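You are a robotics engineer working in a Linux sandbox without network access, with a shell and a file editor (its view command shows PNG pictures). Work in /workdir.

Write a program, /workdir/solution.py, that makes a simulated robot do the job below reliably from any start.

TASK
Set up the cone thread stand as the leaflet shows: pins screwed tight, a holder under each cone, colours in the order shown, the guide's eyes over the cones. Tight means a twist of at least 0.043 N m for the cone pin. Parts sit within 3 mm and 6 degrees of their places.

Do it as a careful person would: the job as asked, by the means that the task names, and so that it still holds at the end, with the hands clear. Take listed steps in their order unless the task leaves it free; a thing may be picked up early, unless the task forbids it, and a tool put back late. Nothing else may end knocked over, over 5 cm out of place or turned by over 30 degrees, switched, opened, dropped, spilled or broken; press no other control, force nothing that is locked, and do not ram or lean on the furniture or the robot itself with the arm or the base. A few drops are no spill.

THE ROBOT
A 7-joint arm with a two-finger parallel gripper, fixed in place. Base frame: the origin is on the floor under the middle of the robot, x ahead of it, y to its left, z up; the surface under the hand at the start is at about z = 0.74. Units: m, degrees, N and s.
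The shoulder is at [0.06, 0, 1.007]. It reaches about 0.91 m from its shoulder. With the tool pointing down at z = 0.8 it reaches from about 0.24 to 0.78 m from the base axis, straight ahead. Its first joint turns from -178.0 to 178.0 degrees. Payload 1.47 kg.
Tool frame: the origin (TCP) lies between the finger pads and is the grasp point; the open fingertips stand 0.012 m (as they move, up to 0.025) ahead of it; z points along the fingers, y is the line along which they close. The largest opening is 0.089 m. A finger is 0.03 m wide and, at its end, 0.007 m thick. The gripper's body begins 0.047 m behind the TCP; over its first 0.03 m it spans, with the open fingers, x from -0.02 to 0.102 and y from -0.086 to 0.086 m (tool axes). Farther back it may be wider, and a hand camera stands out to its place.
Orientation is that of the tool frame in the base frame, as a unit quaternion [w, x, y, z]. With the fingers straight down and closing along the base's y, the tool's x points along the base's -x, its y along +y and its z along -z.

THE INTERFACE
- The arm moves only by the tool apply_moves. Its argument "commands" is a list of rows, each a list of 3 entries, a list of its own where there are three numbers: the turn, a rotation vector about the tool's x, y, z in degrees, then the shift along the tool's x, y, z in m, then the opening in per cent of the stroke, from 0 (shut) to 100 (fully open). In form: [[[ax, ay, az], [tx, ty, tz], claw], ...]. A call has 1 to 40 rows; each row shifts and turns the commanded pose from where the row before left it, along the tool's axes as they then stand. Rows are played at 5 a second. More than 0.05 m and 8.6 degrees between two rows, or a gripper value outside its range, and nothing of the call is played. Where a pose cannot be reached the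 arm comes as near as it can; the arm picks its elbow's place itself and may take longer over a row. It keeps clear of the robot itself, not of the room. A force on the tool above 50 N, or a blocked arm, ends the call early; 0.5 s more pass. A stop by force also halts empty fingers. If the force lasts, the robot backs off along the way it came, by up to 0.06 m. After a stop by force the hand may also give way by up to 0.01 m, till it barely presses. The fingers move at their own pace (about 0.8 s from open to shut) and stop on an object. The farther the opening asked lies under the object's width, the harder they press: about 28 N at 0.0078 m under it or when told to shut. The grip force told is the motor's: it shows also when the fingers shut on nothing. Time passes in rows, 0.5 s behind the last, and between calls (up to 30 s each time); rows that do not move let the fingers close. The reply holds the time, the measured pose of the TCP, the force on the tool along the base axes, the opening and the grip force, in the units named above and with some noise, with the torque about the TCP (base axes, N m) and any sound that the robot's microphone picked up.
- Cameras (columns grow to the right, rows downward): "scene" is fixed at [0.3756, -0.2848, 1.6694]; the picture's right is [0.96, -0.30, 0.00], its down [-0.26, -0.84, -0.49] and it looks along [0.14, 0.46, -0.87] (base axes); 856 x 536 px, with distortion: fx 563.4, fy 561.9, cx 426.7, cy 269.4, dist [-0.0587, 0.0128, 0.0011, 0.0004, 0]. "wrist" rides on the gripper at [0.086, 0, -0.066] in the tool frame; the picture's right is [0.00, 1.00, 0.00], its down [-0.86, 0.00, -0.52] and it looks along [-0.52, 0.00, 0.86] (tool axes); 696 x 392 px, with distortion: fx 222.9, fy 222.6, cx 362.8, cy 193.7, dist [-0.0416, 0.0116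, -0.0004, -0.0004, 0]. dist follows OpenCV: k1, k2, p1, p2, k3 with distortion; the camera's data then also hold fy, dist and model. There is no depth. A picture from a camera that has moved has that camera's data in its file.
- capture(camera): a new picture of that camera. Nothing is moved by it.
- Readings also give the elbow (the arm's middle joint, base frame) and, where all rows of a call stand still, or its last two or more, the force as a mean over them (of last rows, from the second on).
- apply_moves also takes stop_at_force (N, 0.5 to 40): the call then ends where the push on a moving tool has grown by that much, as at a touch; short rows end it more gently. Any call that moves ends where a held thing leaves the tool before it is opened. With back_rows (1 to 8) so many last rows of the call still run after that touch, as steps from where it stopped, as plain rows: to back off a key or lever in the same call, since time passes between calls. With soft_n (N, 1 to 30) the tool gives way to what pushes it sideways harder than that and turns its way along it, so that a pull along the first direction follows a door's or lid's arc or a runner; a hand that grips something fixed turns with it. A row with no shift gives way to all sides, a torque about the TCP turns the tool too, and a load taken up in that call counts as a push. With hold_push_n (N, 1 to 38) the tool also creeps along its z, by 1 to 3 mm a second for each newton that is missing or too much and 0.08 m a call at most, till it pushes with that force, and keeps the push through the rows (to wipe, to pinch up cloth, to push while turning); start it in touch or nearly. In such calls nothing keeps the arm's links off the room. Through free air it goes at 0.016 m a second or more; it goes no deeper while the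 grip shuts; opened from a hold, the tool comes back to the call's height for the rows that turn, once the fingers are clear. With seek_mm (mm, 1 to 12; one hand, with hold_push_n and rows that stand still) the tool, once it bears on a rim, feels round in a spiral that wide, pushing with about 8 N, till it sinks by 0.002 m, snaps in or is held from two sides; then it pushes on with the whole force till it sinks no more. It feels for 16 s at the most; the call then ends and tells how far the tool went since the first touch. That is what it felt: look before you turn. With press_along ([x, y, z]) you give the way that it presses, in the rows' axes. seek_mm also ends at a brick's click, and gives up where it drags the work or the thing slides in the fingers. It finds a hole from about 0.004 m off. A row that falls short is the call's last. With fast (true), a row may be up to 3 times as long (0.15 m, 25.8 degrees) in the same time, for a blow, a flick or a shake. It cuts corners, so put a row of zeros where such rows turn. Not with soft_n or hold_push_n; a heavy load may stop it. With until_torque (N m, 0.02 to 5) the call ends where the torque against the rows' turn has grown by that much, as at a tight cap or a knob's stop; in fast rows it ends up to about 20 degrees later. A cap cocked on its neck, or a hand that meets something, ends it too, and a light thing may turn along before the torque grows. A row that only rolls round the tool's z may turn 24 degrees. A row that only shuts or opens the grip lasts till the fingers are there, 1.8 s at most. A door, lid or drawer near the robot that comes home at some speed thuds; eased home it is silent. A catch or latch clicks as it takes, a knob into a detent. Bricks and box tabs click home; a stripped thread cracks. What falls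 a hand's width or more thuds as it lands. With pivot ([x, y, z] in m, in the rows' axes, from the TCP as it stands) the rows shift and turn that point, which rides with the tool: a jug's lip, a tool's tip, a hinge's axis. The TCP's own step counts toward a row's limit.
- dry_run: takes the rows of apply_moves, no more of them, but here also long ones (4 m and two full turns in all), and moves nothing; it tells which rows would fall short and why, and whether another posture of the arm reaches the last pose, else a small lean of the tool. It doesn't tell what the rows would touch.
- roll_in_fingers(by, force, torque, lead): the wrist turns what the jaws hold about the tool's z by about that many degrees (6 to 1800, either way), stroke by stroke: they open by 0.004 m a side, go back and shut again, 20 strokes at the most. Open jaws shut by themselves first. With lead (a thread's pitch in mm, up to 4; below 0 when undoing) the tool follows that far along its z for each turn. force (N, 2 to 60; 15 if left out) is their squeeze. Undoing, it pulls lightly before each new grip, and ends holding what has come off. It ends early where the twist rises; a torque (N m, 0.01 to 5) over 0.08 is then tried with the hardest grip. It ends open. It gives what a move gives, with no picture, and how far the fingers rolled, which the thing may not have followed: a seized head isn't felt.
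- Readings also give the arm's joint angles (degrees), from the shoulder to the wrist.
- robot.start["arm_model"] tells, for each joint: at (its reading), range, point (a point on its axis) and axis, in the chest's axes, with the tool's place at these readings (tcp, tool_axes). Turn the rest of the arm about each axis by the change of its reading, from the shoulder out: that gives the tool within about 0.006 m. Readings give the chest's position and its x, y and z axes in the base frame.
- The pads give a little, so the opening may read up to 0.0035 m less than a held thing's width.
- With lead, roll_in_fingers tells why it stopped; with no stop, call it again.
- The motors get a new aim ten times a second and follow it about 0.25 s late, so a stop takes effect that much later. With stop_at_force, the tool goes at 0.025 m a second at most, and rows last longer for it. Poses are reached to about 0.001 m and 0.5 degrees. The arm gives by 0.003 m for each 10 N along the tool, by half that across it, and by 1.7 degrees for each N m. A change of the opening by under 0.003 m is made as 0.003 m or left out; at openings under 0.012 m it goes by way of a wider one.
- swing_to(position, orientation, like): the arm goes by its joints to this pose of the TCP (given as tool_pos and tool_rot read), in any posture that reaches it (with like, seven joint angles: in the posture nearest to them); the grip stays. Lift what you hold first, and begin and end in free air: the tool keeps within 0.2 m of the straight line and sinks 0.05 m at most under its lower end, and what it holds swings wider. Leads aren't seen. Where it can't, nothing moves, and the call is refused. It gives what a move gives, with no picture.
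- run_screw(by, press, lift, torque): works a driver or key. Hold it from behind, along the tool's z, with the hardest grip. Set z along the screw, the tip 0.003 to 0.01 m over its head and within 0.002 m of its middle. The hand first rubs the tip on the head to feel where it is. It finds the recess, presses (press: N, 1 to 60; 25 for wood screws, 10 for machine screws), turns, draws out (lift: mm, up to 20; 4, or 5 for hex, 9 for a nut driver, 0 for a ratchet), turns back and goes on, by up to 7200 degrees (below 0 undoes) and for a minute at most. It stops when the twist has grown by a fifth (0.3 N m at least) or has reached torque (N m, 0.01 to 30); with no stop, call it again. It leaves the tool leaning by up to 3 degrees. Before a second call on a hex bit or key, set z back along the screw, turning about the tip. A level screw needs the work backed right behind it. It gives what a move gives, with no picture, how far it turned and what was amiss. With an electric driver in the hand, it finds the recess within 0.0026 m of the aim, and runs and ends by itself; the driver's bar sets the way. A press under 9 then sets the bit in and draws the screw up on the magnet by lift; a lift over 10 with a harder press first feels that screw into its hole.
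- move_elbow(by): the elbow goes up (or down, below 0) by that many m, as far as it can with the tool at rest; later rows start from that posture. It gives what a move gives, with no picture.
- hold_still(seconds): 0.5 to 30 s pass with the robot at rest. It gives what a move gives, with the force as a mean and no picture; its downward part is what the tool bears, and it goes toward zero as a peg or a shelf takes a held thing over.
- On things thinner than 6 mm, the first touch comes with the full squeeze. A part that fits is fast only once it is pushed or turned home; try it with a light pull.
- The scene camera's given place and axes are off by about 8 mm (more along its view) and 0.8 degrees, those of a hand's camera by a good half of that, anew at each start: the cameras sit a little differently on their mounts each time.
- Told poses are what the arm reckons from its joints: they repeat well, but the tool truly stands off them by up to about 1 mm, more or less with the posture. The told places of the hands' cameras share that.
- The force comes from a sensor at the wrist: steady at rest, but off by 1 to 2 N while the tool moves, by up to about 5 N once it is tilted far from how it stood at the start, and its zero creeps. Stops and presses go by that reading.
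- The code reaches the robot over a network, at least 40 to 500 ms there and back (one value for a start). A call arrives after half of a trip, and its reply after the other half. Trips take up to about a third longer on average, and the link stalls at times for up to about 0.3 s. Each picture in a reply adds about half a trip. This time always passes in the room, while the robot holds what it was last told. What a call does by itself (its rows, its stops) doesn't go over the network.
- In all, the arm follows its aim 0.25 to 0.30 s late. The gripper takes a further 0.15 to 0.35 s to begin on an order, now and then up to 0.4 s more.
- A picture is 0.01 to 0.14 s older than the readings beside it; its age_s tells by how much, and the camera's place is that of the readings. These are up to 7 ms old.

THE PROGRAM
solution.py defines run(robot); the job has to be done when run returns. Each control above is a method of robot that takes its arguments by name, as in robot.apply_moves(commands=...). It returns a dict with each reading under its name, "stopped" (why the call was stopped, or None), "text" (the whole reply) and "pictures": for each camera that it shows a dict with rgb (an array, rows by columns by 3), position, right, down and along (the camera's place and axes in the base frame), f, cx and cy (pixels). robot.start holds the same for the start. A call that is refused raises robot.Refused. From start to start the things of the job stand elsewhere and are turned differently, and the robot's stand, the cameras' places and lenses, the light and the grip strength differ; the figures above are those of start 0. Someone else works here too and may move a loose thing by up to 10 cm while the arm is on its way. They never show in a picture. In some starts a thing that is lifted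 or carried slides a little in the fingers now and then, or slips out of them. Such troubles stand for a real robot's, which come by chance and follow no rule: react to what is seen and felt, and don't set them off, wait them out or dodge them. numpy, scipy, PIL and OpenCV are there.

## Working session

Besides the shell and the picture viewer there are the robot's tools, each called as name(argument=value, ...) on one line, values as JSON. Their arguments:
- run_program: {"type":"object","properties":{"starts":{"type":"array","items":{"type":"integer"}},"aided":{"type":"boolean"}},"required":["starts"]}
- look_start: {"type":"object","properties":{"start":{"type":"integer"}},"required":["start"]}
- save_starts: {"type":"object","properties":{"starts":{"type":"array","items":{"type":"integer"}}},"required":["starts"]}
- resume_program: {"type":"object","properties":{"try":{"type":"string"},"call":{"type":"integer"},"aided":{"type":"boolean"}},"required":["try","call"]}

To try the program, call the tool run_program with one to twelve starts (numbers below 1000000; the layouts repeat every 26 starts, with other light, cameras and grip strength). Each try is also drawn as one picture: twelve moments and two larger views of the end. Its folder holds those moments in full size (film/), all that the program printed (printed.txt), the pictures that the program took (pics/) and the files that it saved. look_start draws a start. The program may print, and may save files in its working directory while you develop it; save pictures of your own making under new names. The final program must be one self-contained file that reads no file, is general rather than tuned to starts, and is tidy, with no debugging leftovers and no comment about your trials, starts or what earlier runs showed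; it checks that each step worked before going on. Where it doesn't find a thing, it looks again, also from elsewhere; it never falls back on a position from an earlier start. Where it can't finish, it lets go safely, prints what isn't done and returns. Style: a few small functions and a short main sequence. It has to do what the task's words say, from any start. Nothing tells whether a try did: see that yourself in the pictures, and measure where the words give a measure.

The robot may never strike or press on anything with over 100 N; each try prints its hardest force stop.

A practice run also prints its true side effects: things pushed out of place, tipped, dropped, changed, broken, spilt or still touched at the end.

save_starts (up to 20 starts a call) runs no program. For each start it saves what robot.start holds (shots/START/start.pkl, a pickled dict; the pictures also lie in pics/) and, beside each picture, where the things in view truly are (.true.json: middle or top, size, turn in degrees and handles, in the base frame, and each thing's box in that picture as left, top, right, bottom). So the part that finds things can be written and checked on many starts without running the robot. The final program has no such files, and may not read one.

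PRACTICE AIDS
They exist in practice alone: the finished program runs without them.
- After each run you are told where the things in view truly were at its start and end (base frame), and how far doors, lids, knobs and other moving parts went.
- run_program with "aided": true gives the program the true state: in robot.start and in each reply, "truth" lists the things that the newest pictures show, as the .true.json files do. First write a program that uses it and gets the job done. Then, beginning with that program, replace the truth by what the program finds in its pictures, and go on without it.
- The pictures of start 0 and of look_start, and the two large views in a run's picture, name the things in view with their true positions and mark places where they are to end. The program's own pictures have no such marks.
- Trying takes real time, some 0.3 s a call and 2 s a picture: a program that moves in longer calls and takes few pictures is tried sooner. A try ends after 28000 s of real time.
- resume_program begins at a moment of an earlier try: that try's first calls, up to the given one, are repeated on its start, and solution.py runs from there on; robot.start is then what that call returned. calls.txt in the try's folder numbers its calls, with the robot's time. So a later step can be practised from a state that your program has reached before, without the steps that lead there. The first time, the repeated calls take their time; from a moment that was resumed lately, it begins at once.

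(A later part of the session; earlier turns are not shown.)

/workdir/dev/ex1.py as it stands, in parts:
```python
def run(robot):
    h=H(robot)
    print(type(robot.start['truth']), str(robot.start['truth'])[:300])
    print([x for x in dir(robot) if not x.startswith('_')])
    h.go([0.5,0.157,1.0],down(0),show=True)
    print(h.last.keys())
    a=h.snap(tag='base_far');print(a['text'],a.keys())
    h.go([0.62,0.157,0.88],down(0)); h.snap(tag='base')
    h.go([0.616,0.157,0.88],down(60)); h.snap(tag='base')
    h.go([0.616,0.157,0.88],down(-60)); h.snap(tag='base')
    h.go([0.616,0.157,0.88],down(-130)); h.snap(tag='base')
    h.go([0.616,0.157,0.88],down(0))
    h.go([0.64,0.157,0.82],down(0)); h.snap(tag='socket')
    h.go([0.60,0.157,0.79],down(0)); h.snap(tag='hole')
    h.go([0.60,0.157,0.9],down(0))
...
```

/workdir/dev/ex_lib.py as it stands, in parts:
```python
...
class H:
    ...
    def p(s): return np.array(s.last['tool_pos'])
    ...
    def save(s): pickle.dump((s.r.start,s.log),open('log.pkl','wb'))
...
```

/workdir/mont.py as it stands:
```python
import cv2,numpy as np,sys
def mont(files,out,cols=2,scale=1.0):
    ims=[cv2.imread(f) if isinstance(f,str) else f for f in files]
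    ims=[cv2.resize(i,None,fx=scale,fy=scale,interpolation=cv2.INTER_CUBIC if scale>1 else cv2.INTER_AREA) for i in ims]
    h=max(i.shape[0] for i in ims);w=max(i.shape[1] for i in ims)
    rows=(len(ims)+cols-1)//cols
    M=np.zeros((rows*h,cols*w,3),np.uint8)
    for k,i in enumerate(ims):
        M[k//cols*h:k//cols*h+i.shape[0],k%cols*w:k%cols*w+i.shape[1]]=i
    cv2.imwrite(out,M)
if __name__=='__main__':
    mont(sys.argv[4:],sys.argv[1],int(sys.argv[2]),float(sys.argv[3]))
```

View /workdir/runs/004_start0/film.png

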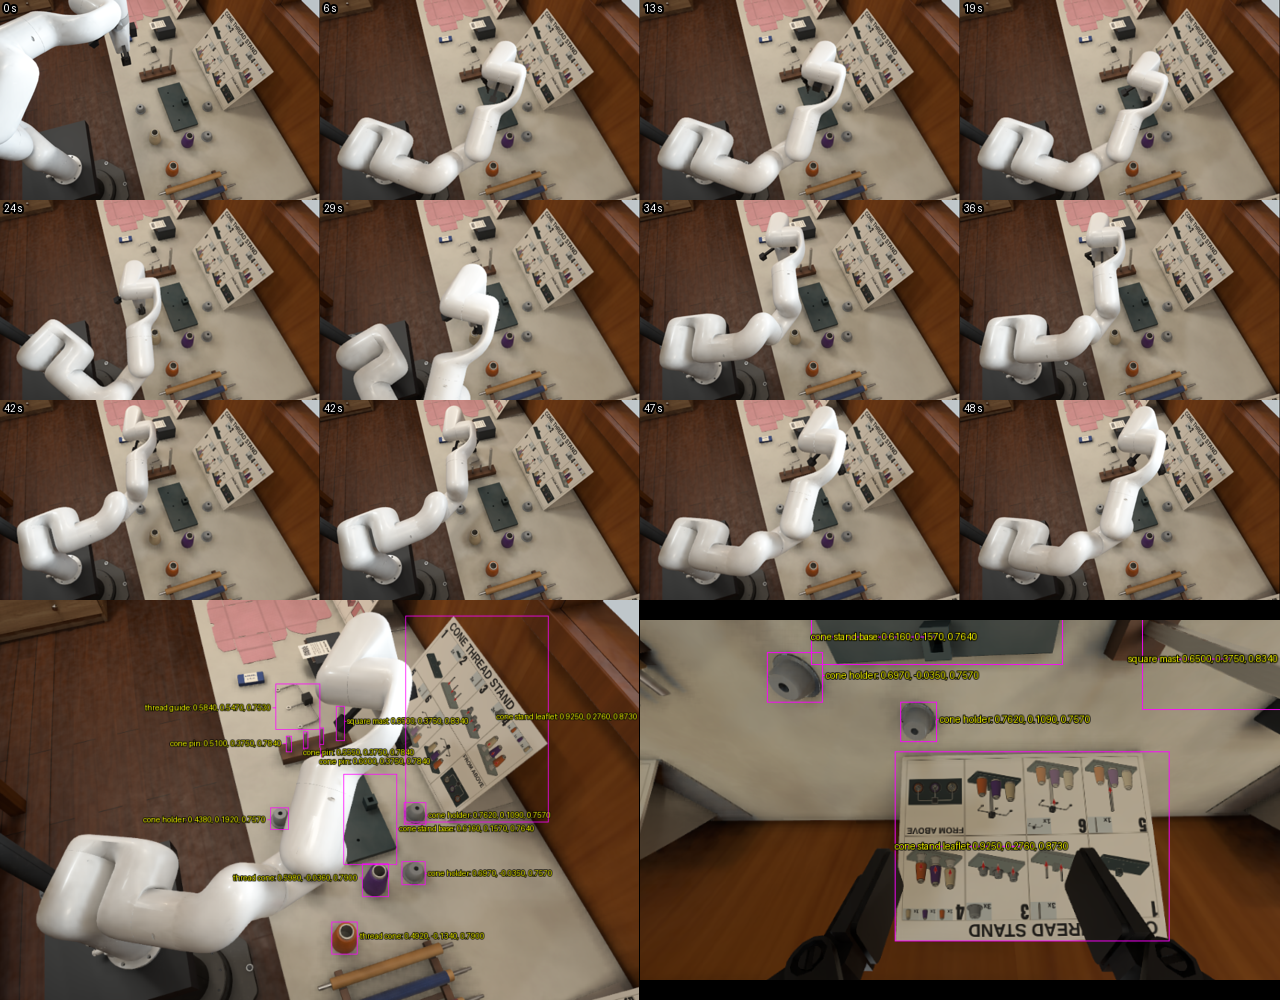

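```bash
cd /workdir; P=runs/004_start0/pics; python3 mont.py tmp/a.png 2 1.4 $P/{004,012,016,018,023,027}_wrist.png;  python3 mont.py tmp/b.png 2 1.4 $P/{031,033,036,042,045,052}_wrist.png
```

```text
(no output)
```

View /workdir/tmp/a.png

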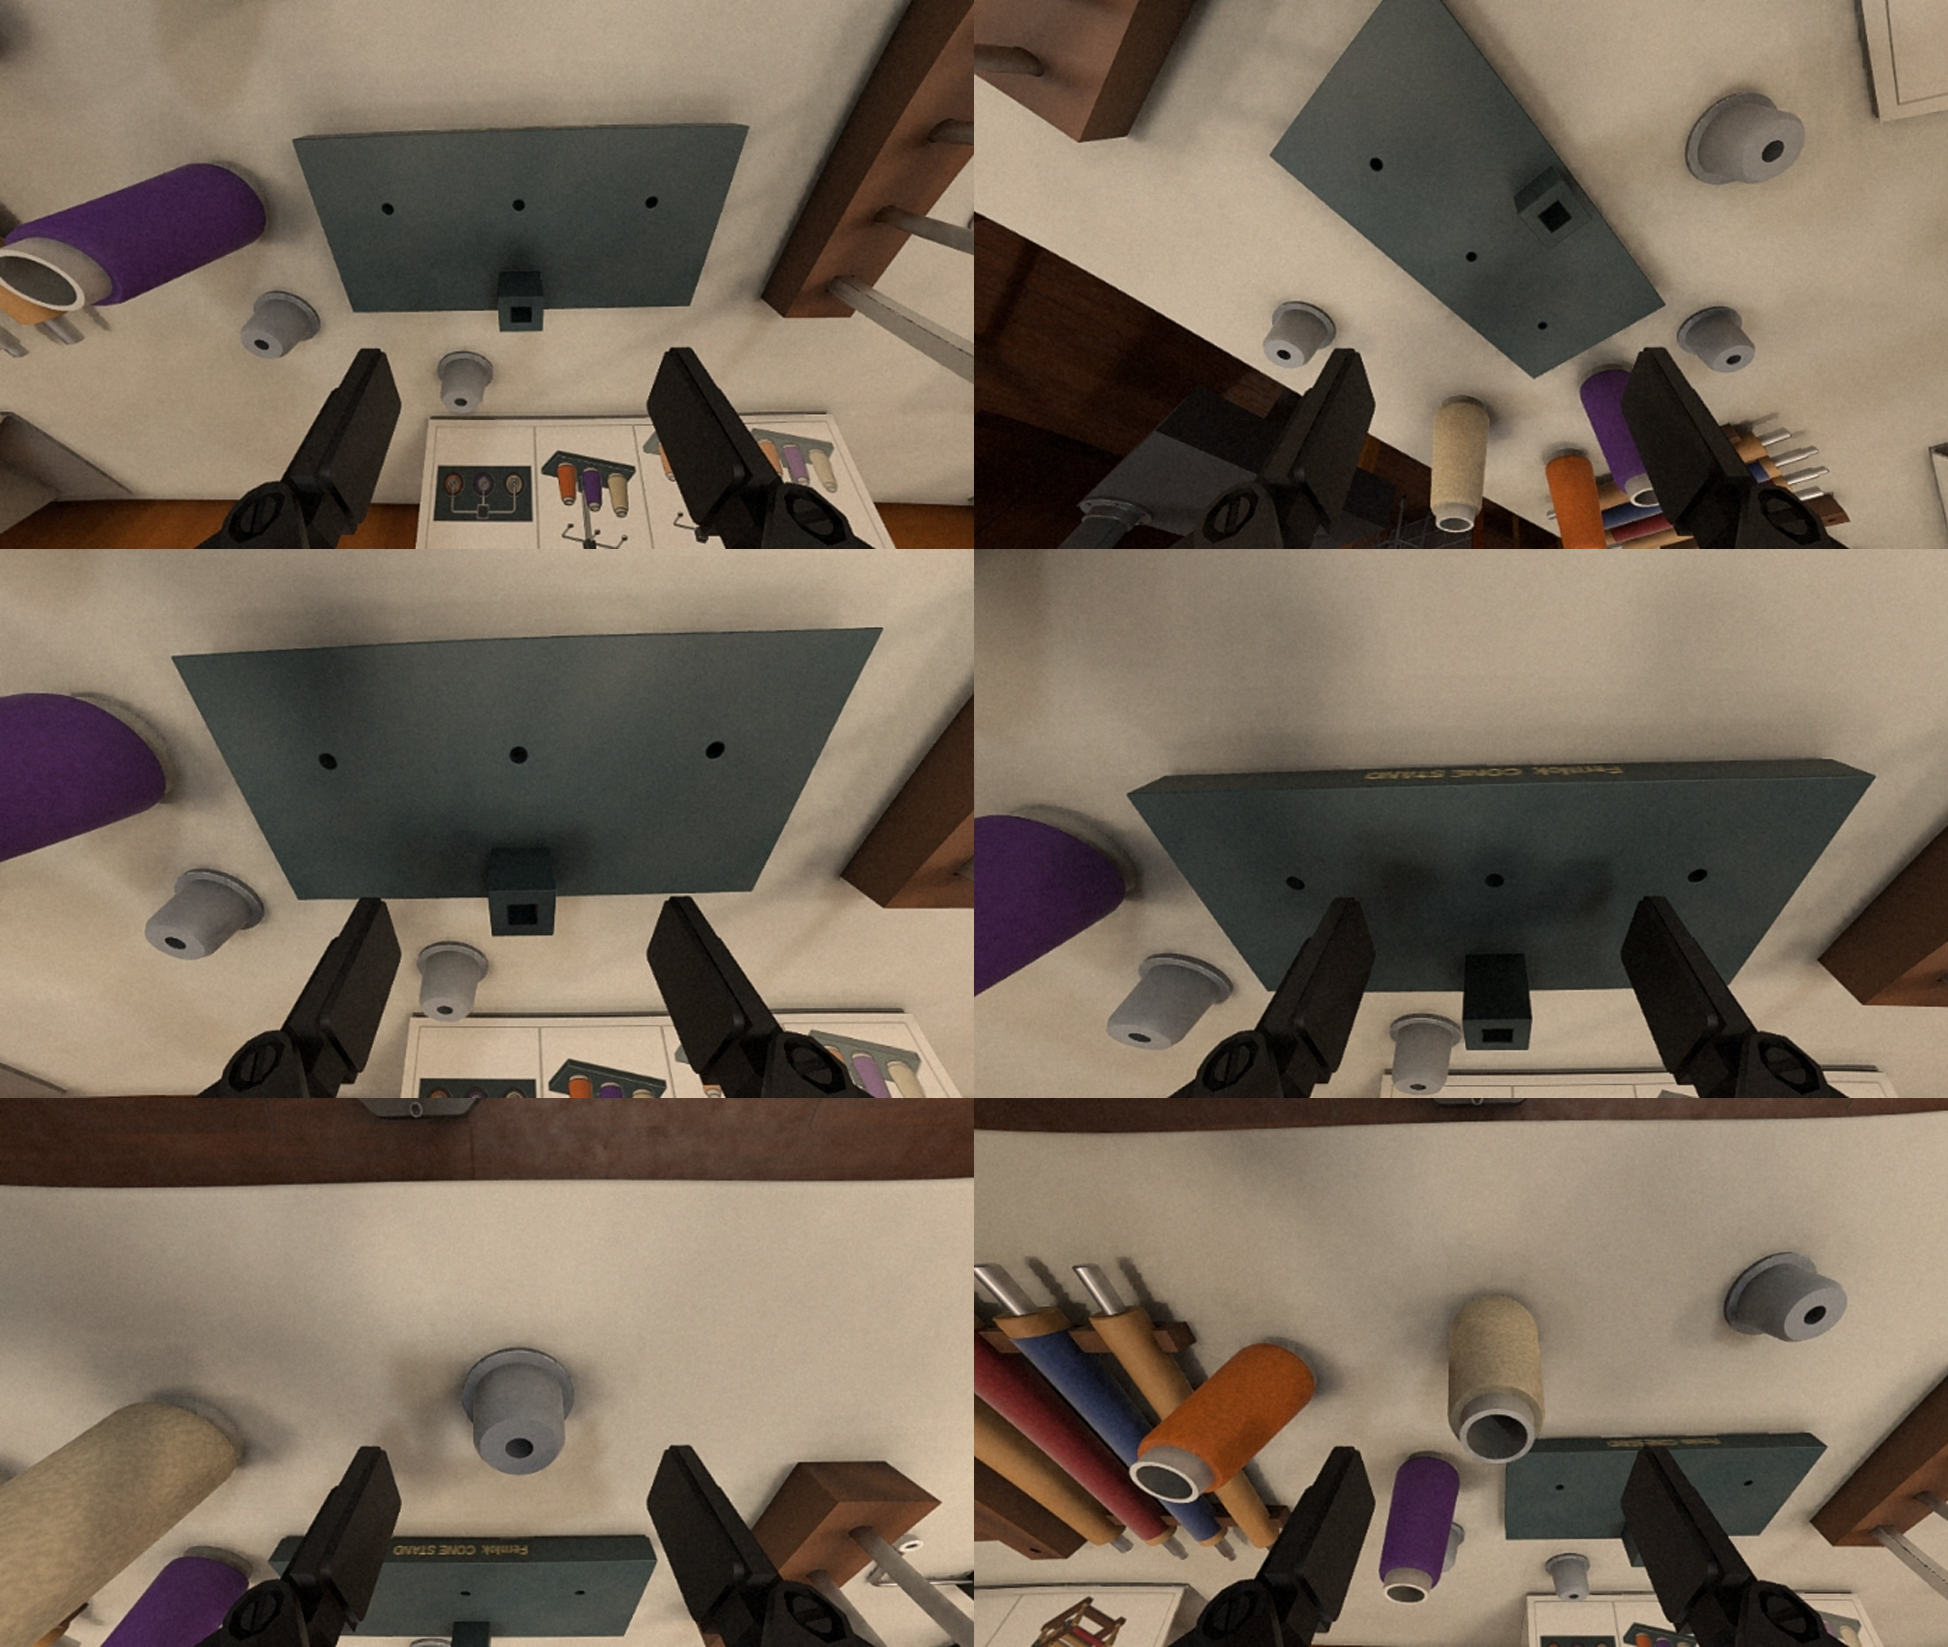

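View /workdir/tmp/b.png

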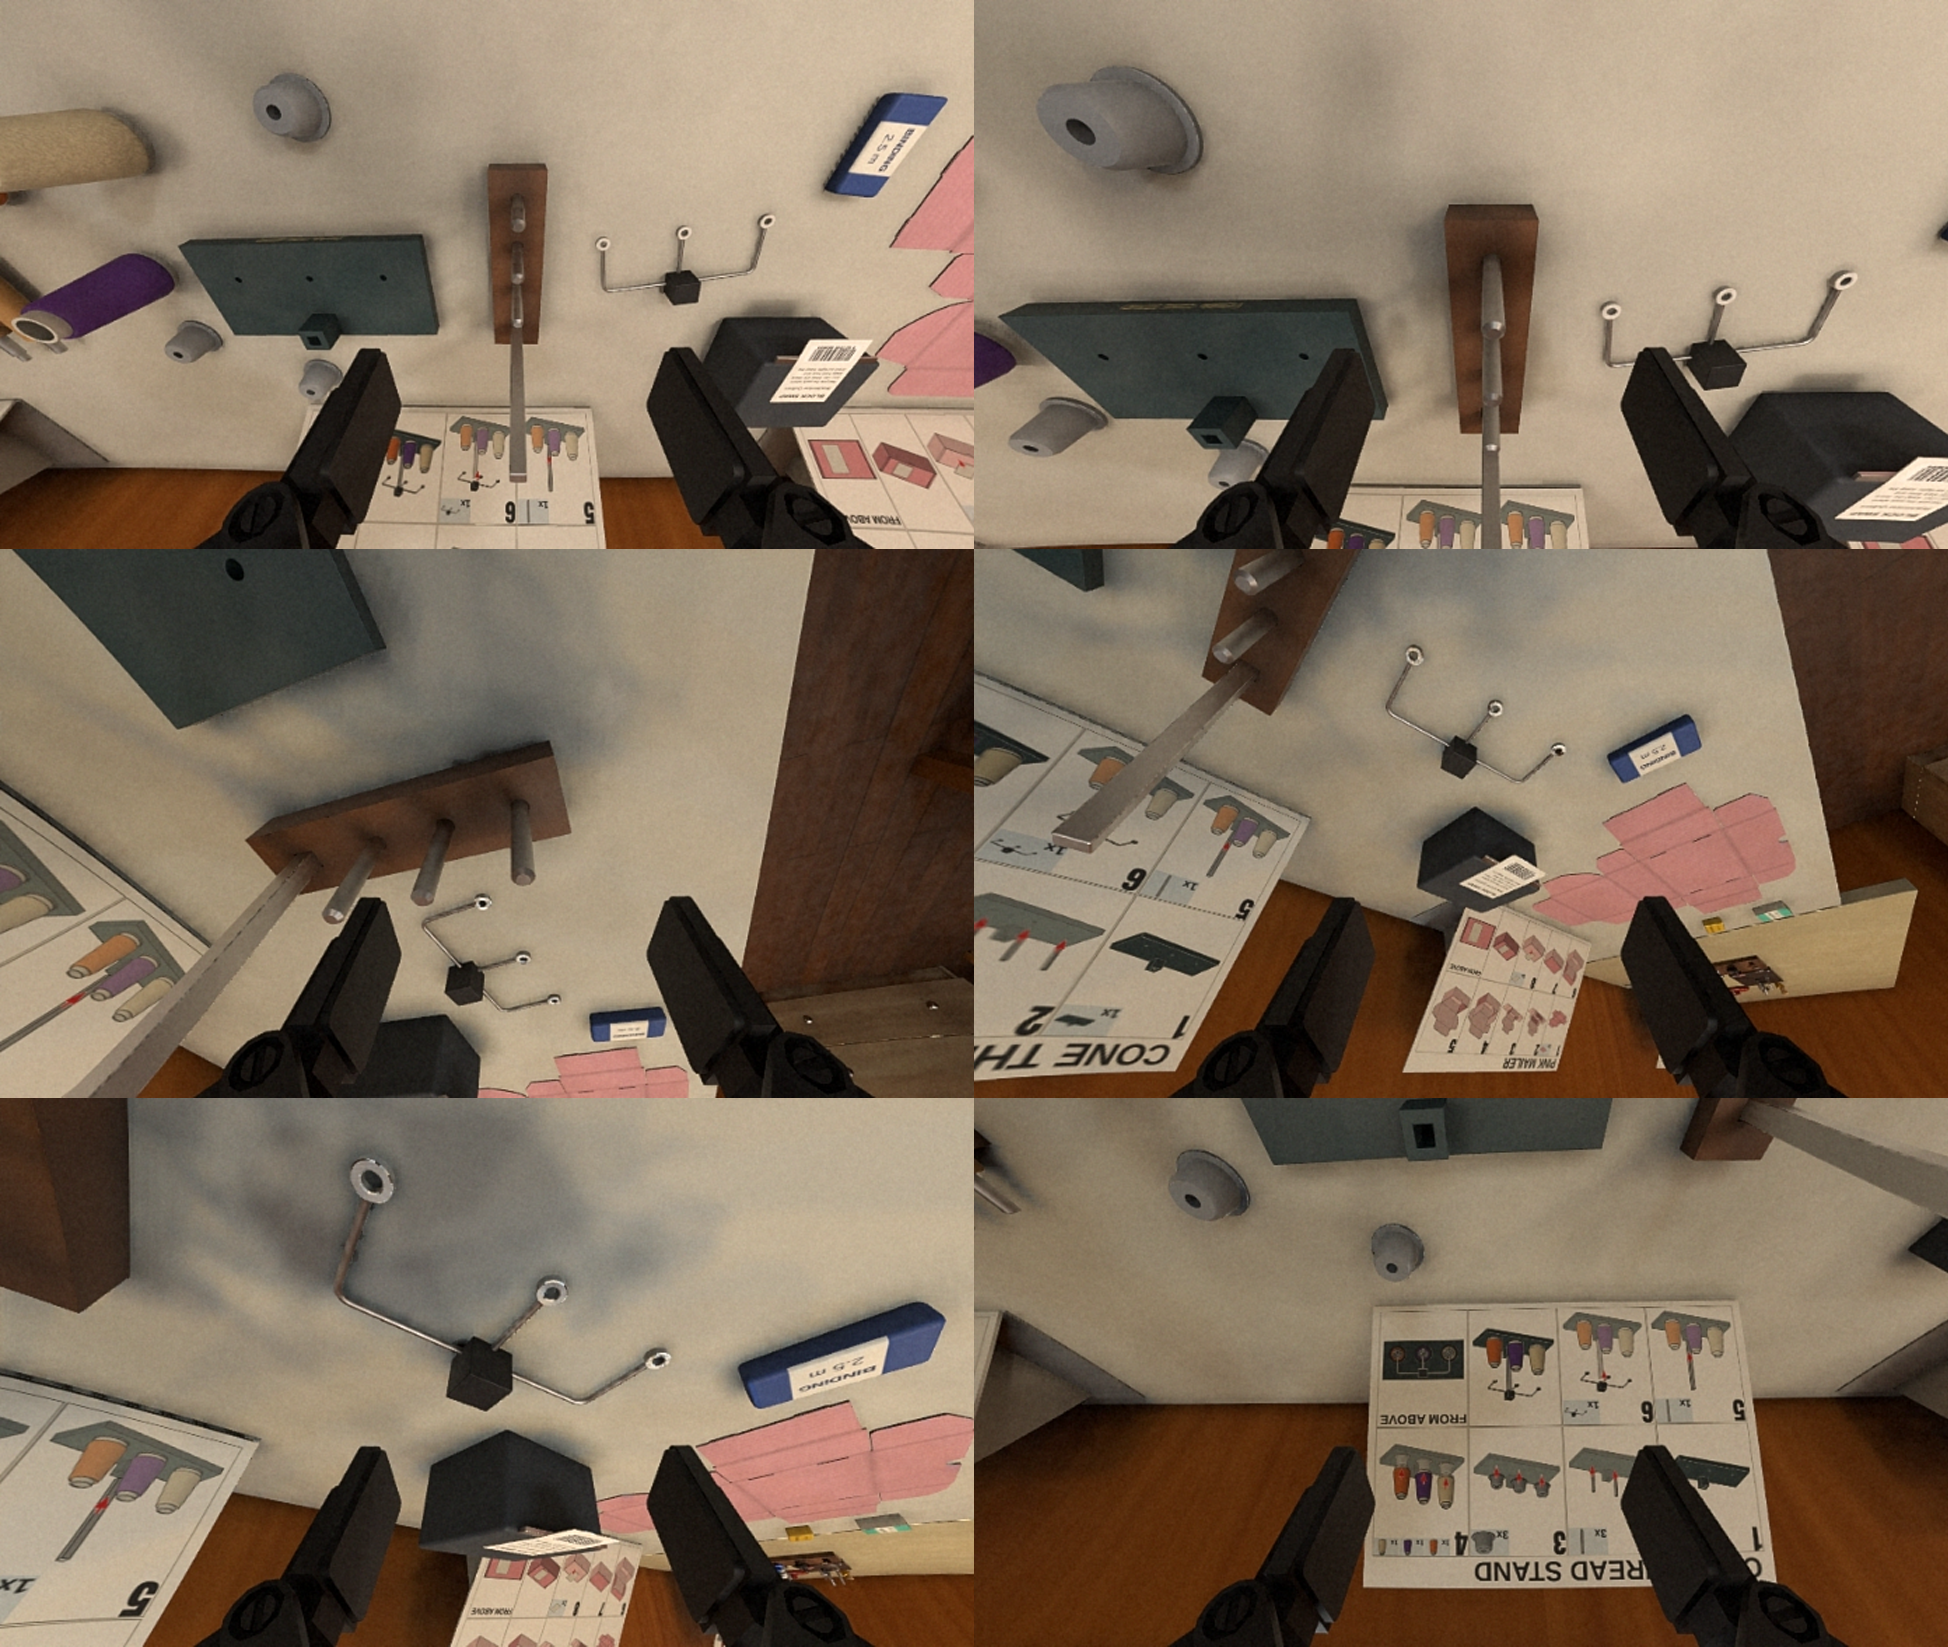

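```bash
cd /workdir; cat > dev/geo.py <<'E'
import numpy as np,cv2,pickle
from scipy.spatial.transform import Rotation as Rot
from scipy.optimize import least_squares
np.set_printoptions(precision=4,suppress=True,linewidth=200)
class V:
    def __init__(s,pic):
        s.rgb=pic['rgb'].astype(np.float32); s.R0=np.array([pic['right'],pic['down'],pic['along']]).T
        u,_,vt=np.linalg.svd(s.R0); s.R0=u@vt
        s.p0=np.array(pic['position']); s.f=np.array([pic['f'],pic['fy']]); s.c=np.array([pic['cx'],pic['cy']]); s.d=pic['dist']
        s.set(np.zeros(6)); s.g=s.rgb.mean(2)
    def set(s,m):
        s.R=s.R0@Rot.from_rotvec(m[3:6]).as_matrix(); s.p=s.p0+s.R0@m[:3]
    def proj(s,P):
        c=(np.asarray(P)-s.p)@s.R; x=c[...,0]/c[...,2];y=c[...,1]/c[...,2]; r=x*x+y*y;k1,k2,p1,p2,k3=s.d
        k=1+r*(k1+r*(k2+r*k3))
        return np.stack([x*k+2*p1*x*y+p2*(r+2*x*x),y*k+p1*(r+2*y*y)+2*p2*x*y],-1)*s.f+s.c
    def ray(s,uv):
        K=np.array([[s.f[0],0,s.c[0]],[0,s.f[1],s.c[1]],[0,0,1]])
        n=cv2.undistortPointsIter(np.array(uv,float).reshape(-1,1,2),K,np.array(s.d),None,None,(3,30,1e-9)).reshape(-1,2)
        return np.c_[n,np.ones(len(n))]@s.R.T
    def onz(s,uv,z):
        r=s.ray(uv); return s.p+r*((z-s.p[2])/r[:,2:])
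    def samp(s,uv,img=None):
        img=s.rgb if img is None else img
        uv=np.asarray(uv,np.float32)
        return cv2.remap(img,uv[...,0],uv[...,1],cv2.INTER_CUBIC,borderMode=cv2.BORDER_REPLICATE)
    def ortho(s,c,z,half,res,yaw=0):
        g=np.arange(-half,half,res); X,Y=np.meshgrid(g,-g)
        ca,sa=np.cos(yaw),np.sin(yaw)
        return s.samp(s.proj(np.stack([c[0]+ca*X-sa*Y,c[1]+sa*X+ca*Y,X*0+z],-1)))
    def side(s,c,half,z0,z1,res):
        d=np.array(c[:2])-s.p[:2];d/=np.linalg.norm(d);n=np.array([d[1],-d[0]])
        X,Z=np.meshgrid(np.arange(-half,half,res),np.arange(z1,z0,-res))
        return s.samp(s.proj(np.stack([c[0]+n[0]*X,c[1]+n[1]*X,Z],-1)))
def load(run):
    st,log=pickle.load(open(f'/workdir/runs/{run}/log.pkl','rb'))
    return st,[(t,V(a['pictures'][c]),a) for t,c,a in log if c=='wrist']
E
cat > dev/m1.py <<'E'
from geo import *
st,L=load('004_start0')
vs=[v for t,v,a in L if t in('base_far','base','socket','hole')]
# params: mount6, x,y,yaw, Lh, Wh, H, hole pitch, hole y
x=np.r_[np.zeros(6),0.615,0.157,np.radians(-89),.125,.06,.016,.08,-.018]
def W(x,P):
    c,s=np.cos(x[8]),np.sin(x[8]);P=np.array(P,float)
    return np.stack([x[6]+c*P[...,0]-s*P[...,1],x[7]+s*P[...,0]+c*P[...,1],.74+P[...,2]],-1)
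def edges(x,v):
    l,w,h=x[9:12];P=[];N=[]
    for n,t,a,b in(((1,0),(0,1),l,w),((-1,0),(0,1),l,w),((0,1),(1,0),w,l),((0,-1),(1,0),w,l)):
        n=np.array(n);t=np.array(t)
        mid=W(x,[*(n*a),h]);nw=W(x,[*(n*(a+1)),h])-mid
        k=(v.p-mid)@nw
        z=0 if k>0 else h
        for u in np.linspace(-.93,.93,30):
            P.append([*(n*a+t*b*u),z]);N.append([*t,0])
    return W(x,P),W(x,np.array(P)+1e-3*np.array(N))
def holes(x): return W(x,[[i*x[12],x[13],x[11]] for i in(-1,0,1)])
for it,r in enumerate([14,8,4,3,3]):
    obs=[]
    for v in vs:
        v.set(x[:6]);P,Q=edges(x,v);u=v.proj(P);t=v.proj(Q)-u;n=t[:,::-1]*[1,-1];n/=np.linalg.norm(n,axis=1)[:,None]
        cen=v.proj(W(x,[0,0,0.016]));n*=np.sign(((u-cen)*n).sum(1))[:,None]
        o=np.arange(-r-1,r+1.01,.25);pr=v.samp(u[:,None]+o[None,:,None]*n[:,None],v.g);g=pr[:,4:]-pr[:,:-4];o=o[2:-2]
        k=g[:,1:-1].argmax(1)+1;i=np.arange(len(k));a,b,c=g[i,k-1],g[i,k],g[i,k+1]
        d=o[k]+.25*np.clip(.5*(a-c)/(a-2*b+c-1e-9),-1,1)
        ok=(b>12)&(u[:,0]>5)&(u[:,0]<690)&(u[:,1]>5)&(u[:,1]<386)
        H=[]
        for j,h in enumerate(v.proj(holes(x))):
            if not(15<h[0]<680 and 15<h[1]<375):continue
            for q in range(3):
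                R=max(r,9) if q==0 else 9
                x0,y0=int(h[0])-R,int(h[1])-R;p=v.g[y0:y0+2*R+1,x0:x0+2*R+1]
                w=np.clip((np.median(p)*.75-p)/(np.median(p)*.25),0,1);Y,X=np.mgrid[:2*R+1,:2*R+1]
                if w.sum()>0: h=np.array([x0+(w*X).sum()/w.sum(),y0+(w*Y).sum()/w.sum()])
            H.append((j,h))
        obs.append((v,ok,u+n*d[:,None],n,H))
    def res(x,sp=False):
        o=[];o2=[]
        for v,ok,u,n,H in obs:
            v.set(x[:6]);o.append(((v.proj(edges(x,v)[0])-u)*n).sum(1)[ok]);hp=v.proj(holes(x))
            o2+=[(hp[j]-h) for j,h in H]
        if sp:return o,o2
        return np.r_[np.concatenate(o),3*np.concatenate(o2),x[:3]/.02,x[3:6]/.04]
    x=least_squares(res,x,loss='soft_l1',f_scale=.3,x_scale=1e-3).x
    print(x[:3]*1e3,np.degrees(x[3:6]),x[6:8],np.degrees(x[8]),x[9:]*1e3,np.median(abs(res(x))))
o,o2=res(x,True);print([np.median(abs(a)).round(2) for a in o]);print(np.array(o2).T.round(2))
np.save('/workdir/tmp/x0.npy',x)
E
cd dev; time python3 m1.py
```

```text
[-3.9547 -4.4374  7.9909] [-0.2843 -0.6763  0.4722] [0.6154 0.1552] -89.13396625463929 [124.7183  60.7324  14.425   79.9074 -18.915 ] 0.2112845779049346
[-3.9671 -4.4707  7.7574] [-0.3094 -0.6717  0.4402] [0.6154 0.1552] -89.08057927581775 [124.8358  60.8225  14.4526  80.0125 -18.9342] 0.19546319686160973
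[-3.9713 -4.4059  7.6511] [-0.3086 -0.6709  0.44  ] [0.6154 0.1552] -89.08009799974644 [124.8407  60.8149  14.572   80.0149 -18.9297] 0.19169291140307998
[-3.9684 -4.4077  7.6558] [-0.3083 -0.6715  0.4405] [0.6154 0.1552] -89.08111523282047 [124.8417  60.8139  14.5658  80.0154 -18.9287] 0.1897538059845195
[-3.9682 -4.4062  7.6588] [-0.3081 -0.6716  0.4406] [0.6154 0.1552] -89.08126898669892 [124.8369  60.811   14.5687  80.0124 -18.9276] 0.186696696652076
[np.float64(0.14), np.float64(0.5), np.float64(0.19), np.float64(0.14), np.float64(0.22), np.float64(0.15), np.float64(0.22)]
[[-0.09 -0.05  0.04 -0.78 -0.79 -0.7   0.08 -0.11 -0.04  0.05  0.07  0.05  0.23  0.3   0.31 -0.03  0.08 -0.04  0.16 -0.01 -0.01]
 [-0.18 -0.2  -0.16 -0.03 -0.09 -0.14  0.01  0.1  -0.02  0.19  0.32  0.37  0.25  0.04 -0.2   0.03  0.08  0.03 -0.16 -0.1  -0.28]]
real	0m2.733s
user	0m4.718s
sys	0m0.133s
```

```bash
cd /workdir/dev; cat > m2.py <<'E'
from geo import *
st,L=load('004_start0');x=np.load('../tmp/x0.npy')
for t,v,a in L:v.set(x[:6])
print([(i,t) for i,(t,v,a) in enumerate(L)])
def grid(im,res,step,half,z1=None,gain=1.5):
    im=np.clip(im*gain,0,255).astype(np.uint8)[...,::-1].copy();h,w=im.shape[:2]
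    for k in np.arange(-200,200,step):
        px=int(round((k/1000+half)/res))
        cv2.line(im,(px,0),(px,8),(0,255,255),1);cv2.putText(im,str(k),(px-8,20),0,.33,(0,255,255))
        py=int(round((half-k/1000)/res)) if z1 is None else int(round((z1-.74-k/1000)/res))
        cv2.line(im,(0,py),(8,py),(0,255,255),1);cv2.putText(im,str(k),(10,py+4),0,.33,(0,255,255))
        for k2 in np.arange(-200,200,step):
            p2=int(round((k2/1000+half)/res)); cv2.circle(im,(p2,py),1,(0,0,255),-1)
    return im
V_=lambda i:L[i][1]
c,s=np.cos(x[8]),np.sin(x[8]);sock=x[6:8]+.044*np.array([-s,c])
o=[]
o.append(grid(V_(5).ortho(sock,.788,.025,.0001,x[8]),.0001,5,.025,gain=4))
o.append(grid(V_(4).ortho(sock,.788,.025,.0001,x[8]),.0001,5,.025,gain=4))
o.append(grid(V_(5).ortho(x[6:8]-.019*np.array([-s,c]),.7545,.0125,.00005,x[8]),.00005,2,.0125,gain=3))
hc=[.4375,.1905]
o.append(grid(V_(7).ortho(hc,.774,.03,.00012),.00012,5,.03))
o.append(grid(V_(7).ortho(hc,.744,.03,.00012),.00012,5,.03))
cc=[.4615,.019]
o.append(grid(V_(8).ortho(cc,.84,.03,.00012),.00012,5,.03))
o.append(grid(V_(6).side([.697,-.0365],.03,.73,.79,.00012),.00012,5,.03,.79))
o.append(grid(V_(7).side([.598,-.0375],.06,.73,.85,.00024),.00024,10,.06,.85))
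o.append(grid(V_(14).ortho([.584,.546],.742,.1,.0004,np.radians(-81)),.0004,10,.1))
import sys;sys.path.append('..')
from mont import mont
mont(o,'../tmp/a.png',3)
E
python3 m2.py
```

```text
[(0, 'base_far'), (1, 'base'), (2, 'base'), (3, 'base'), (4, 'base'), (5, 'socket'), (6, 'hole'), (7, 'holder'), (8, 'cone'), (9, 'pin'), (10, 'pin'), (11, 'pin'), (12, 'pin'), (13, 'guide'), (14, 'guide'), (15, 'leaflet'), (16, 'leaflet')]
```

View /workdir/tmp/a.png

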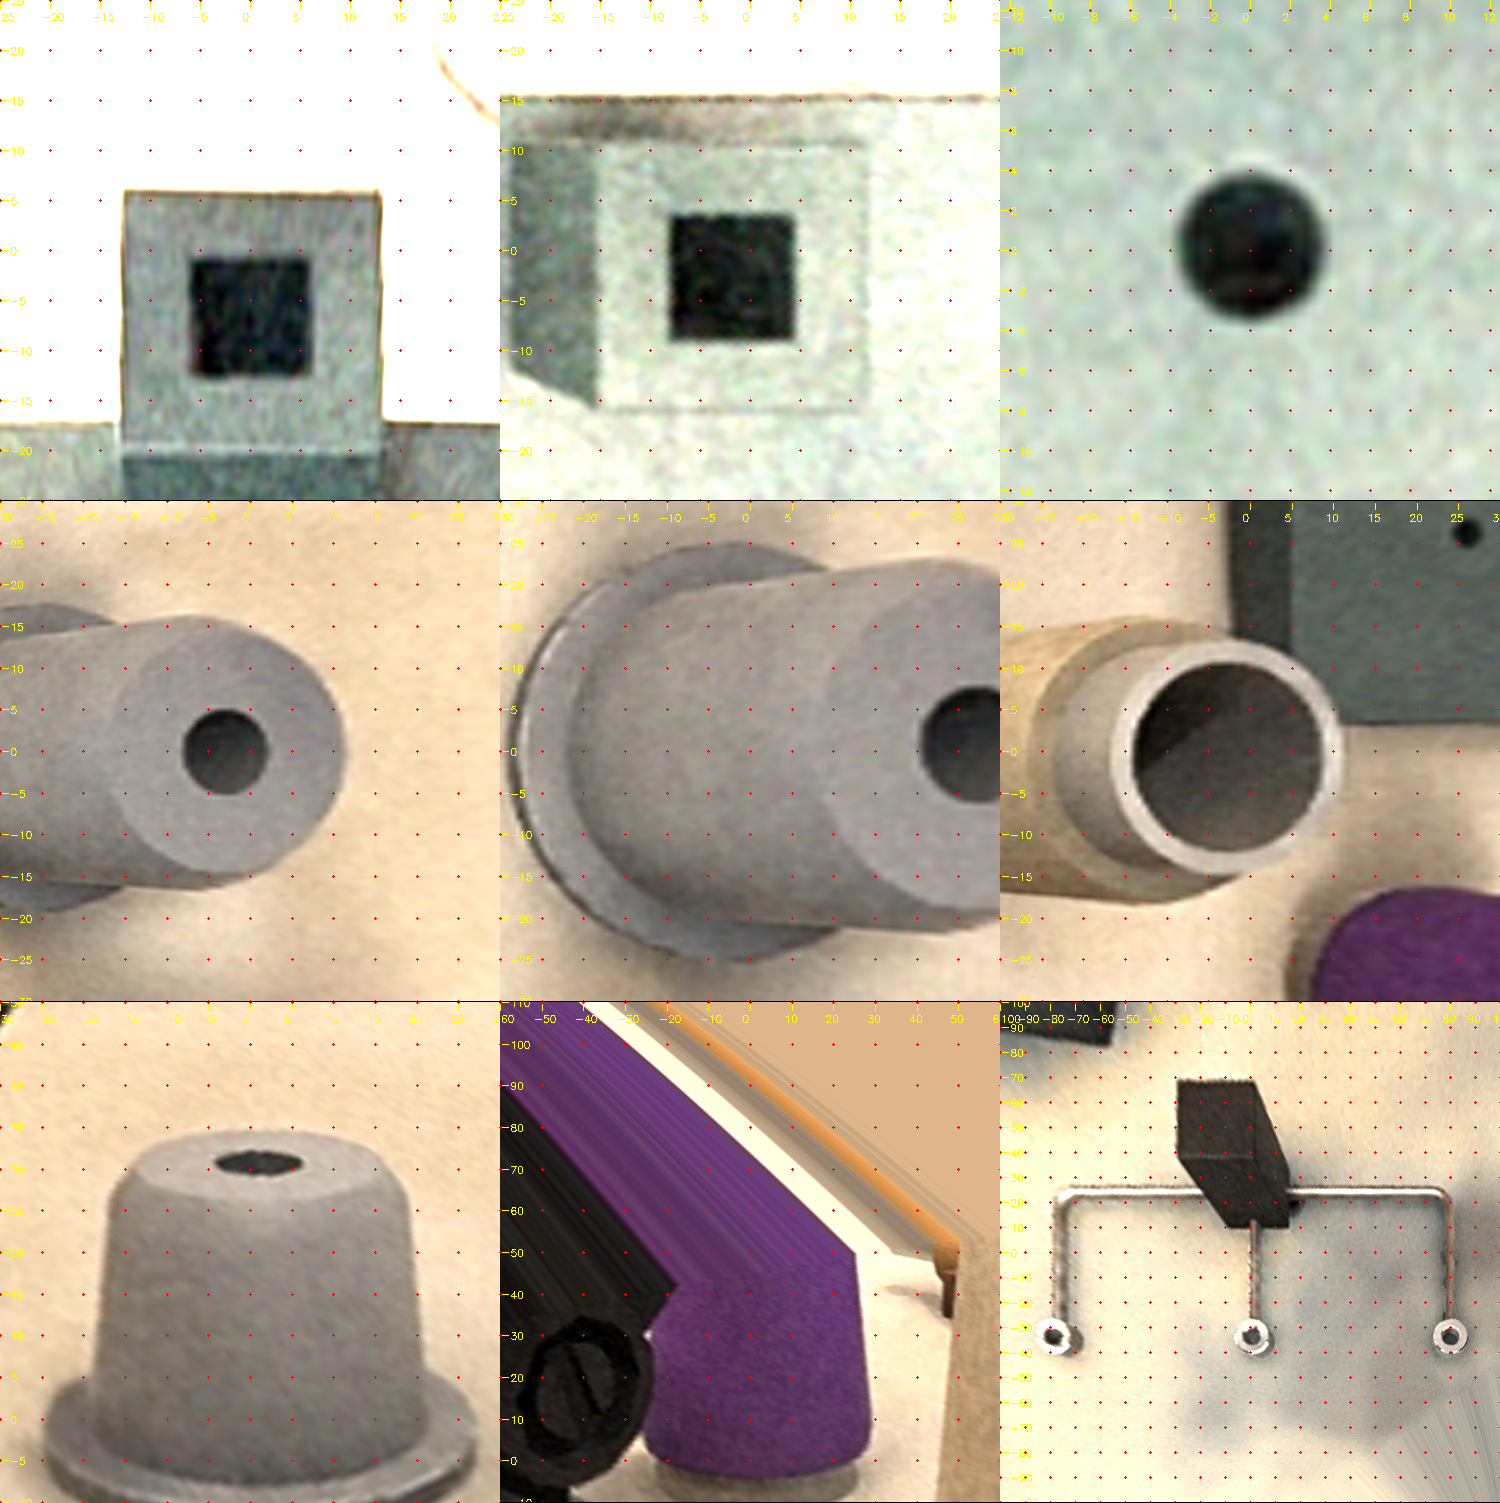

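```bash
cd /workdir/dev; cat > m3.py <<'E'
from geo import *
st,L=load('004_start0')
x=np.r_[np.load('../tmp/x0.npy'),0.002,.040,.0064]
x[11]+=.003;x[2]-=.003
def W(x,P):
    c,s=np.cos(x[8]),np.sin(x[8]);P=np.array(P,float)
    return np.stack([x[6]+c*P[...,0]-s*P[...,1],x[7]+s*P[...,0]+c*P[...,1],.74+P[...,2]],-1)
def edges(x,v):
    l,w,h=x[9:12];P=[];N=[];O=[]
    for n,t,a,b in(((1,0),(0,1),l,w),((-1,0),(0,1),l,w),((0,1),(1,0),w,l),((0,-1),(1,0),w,l)):
        n=np.array(n);t=np.array(t)
        mid=W(x,[*(n*a),h]);nw=W(x,[*(n*(a+1)),h])-mid
        k=(v.p-mid)@nw
        z=x[14] if k>0 else h
        for u in np.linspace(-.93,.93,30):
            P.append([*(n*a+t*b*u),z]);N.append([*t,0]);O.append([*n,0])
        for u in np.linspace(-.7,.7,8):
            P.append([*((n+t*u)*x[16]+[0,x[15]]),.048]);N.append([*t,0]);O.append([*n,0])
    return W(x,P),W(x,np.array(P)+1e-3*np.array(N)),W(x,np.array(P)+1e-3*np.array(O))
def holes(x): return W(x,[[i*x[12],x[13],x[11]] for i in(-1,0,1)])
vs=[v for t,v,a in L if t in('base_far','base','socket','hole')][2:]
for it,r in enumerate([8,5,4,3,3]):
    obs=[]
    for v in vs:
        v.set(x[:6]);P,Q,O=edges(x,v);u=v.proj(P);t=v.proj(Q)-u;n=t[:,::-1]*[1,-1];n/=np.linalg.norm(n,axis=1)[:,None]
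        n*=np.sign(((v.proj(O)-u)*n).sum(1))[:,None]
        o=np.arange(-r-1,r+1.01,.25);pr=v.samp(u[:,None]+o[None,:,None]*n[:,None],v.g);g=pr[:,4:]-pr[:,:-4];o=o[2:-2]
        k=g[:,1:-1].argmax(1)+1;i=np.arange(len(k));a,b,c=g[i,k-1],g[i,k],g[i,k+1]
        d=o[k]+.25*np.clip(.5*(a-c)/(a-2*b+c-1e-9),-1,1)
        ok=(b>10)&(u[:,0]>5)&(u[:,0]<690)&(u[:,1]>5)&(u[:,1]<386)
        H=[]
        for j,h in enumerate(v.proj(holes(x))):
            if not(15<h[0]<680 and 15<h[1]<375):continue
            for q in range(3):
                R=9
                x0,y0=int(h[0])-R,int(h[1])-R;p=v.g[y0:y0+2*R+1,x0:x0+2*R+1]
                w=np.clip((np.median(p)*.75-p)/(np.median(p)*.25),0,1);Y,X=np.mgrid[:2*R+1,:2*R+1]
                if w.sum()>0: h=np.array([x0+(w*X).sum()/w.sum(),y0+(w*Y).sum()/w.sum()])
            H.append((j,h))
        obs.append((v,ok,u+n*d[:,None],n,H))
    def res(x,sp=False):
        o=[];o2=[]
        for v,ok,u,n,H in obs:
            v.set(x[:6]);o.append(((v.proj(edges(x,v)[0])-u)*n).sum(1)[ok]);hp=v.proj(holes(x))
            o2+=[(hp[j]-h) for j,h in H]
        if sp:return o,o2
        return np.r_[np.concatenate(o),3*np.concatenate(o2),x[:3]/.02,x[3:6]/.04]
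    x=least_squares(res,x,loss='soft_l1',f_scale=.3,x_scale=1e-3).x
print(x[:3]*1e3,np.degrees(x[3:6]),x[6:8],np.degrees(x[8]),x[9:]*1e3,np.median(abs(res(x))))
o,o2=res(x,True);print([np.median(abs(a)).round(2) for a in o]);print(np.array(o2).T.round(2))
np.save('/workdir/tmp/x1.npy',x)
E
python3 m3.py
cat > m4.py <<'E'
from geo import *
st,L=load('004_start0');x=np.load('../tmp/x1.npy')
for t,v,a in L:v.set(x[:6])
exec(open('m2.py').read().split('\n',4)[4].split('V_=')[0])
V_=lambda i:L[i][1]
o=[]
hc=[.4375,.1905]
o.append(grid(V_(7).ortho(hc,.774,.03,.00012),.00012,5,.03))
cc=[.4615,.019]
o.append(grid(V_(8).ortho(cc,.84,.03,.00012),.00012,5,.03))
o.append(grid(V_(8).side([.492,-.135],.06,.73,.85,.00024),.00024,10,.06,.85))
o.append(grid(V_(11).side([.51,.374],.06,.73,.85,.00024),.00024,10,.06,.85))
o.append(grid(V_(11).ortho([.58,.374],.774,.11,.00044),.00044,10,.11))
o.append(grid(V_(14).ortho([.606,.55],.766,.025,.0001,np.radians(-81)),.0001,5,.025,gain=3))
import sys;sys.path.append('..')
from mont import mont
mont(o,'../tmp/a.png',3)
E
python3 m4.py
```

```text
[-4.1075 -2.6966  4.8703] [-0.3486 -0.6128  0.4154] [0.6154 0.1552] -89.04028441870997 [124.6315  60.7272  18.0807  79.8789 -18.942    3.1833  40.9759   6.3423] 0.14714933616677683
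[np.float64(0.15), np.float64(0.08), np.float64(0.26), np.float64(0.13), np.float64(0.15)]
[[ 0.01 -0.14 -0.03 -0.05 -0.01 -0.02  0.17  0.22  0.2  -0.05  0.09 -0.11  0.09  0.01 -0.02]
 [-0.12  0.02 -0.08  0.15  0.24  0.25  0.24 -0.01 -0.31 -0.05  0.01 -0.03 -0.04  0.05 -0.08]]
```

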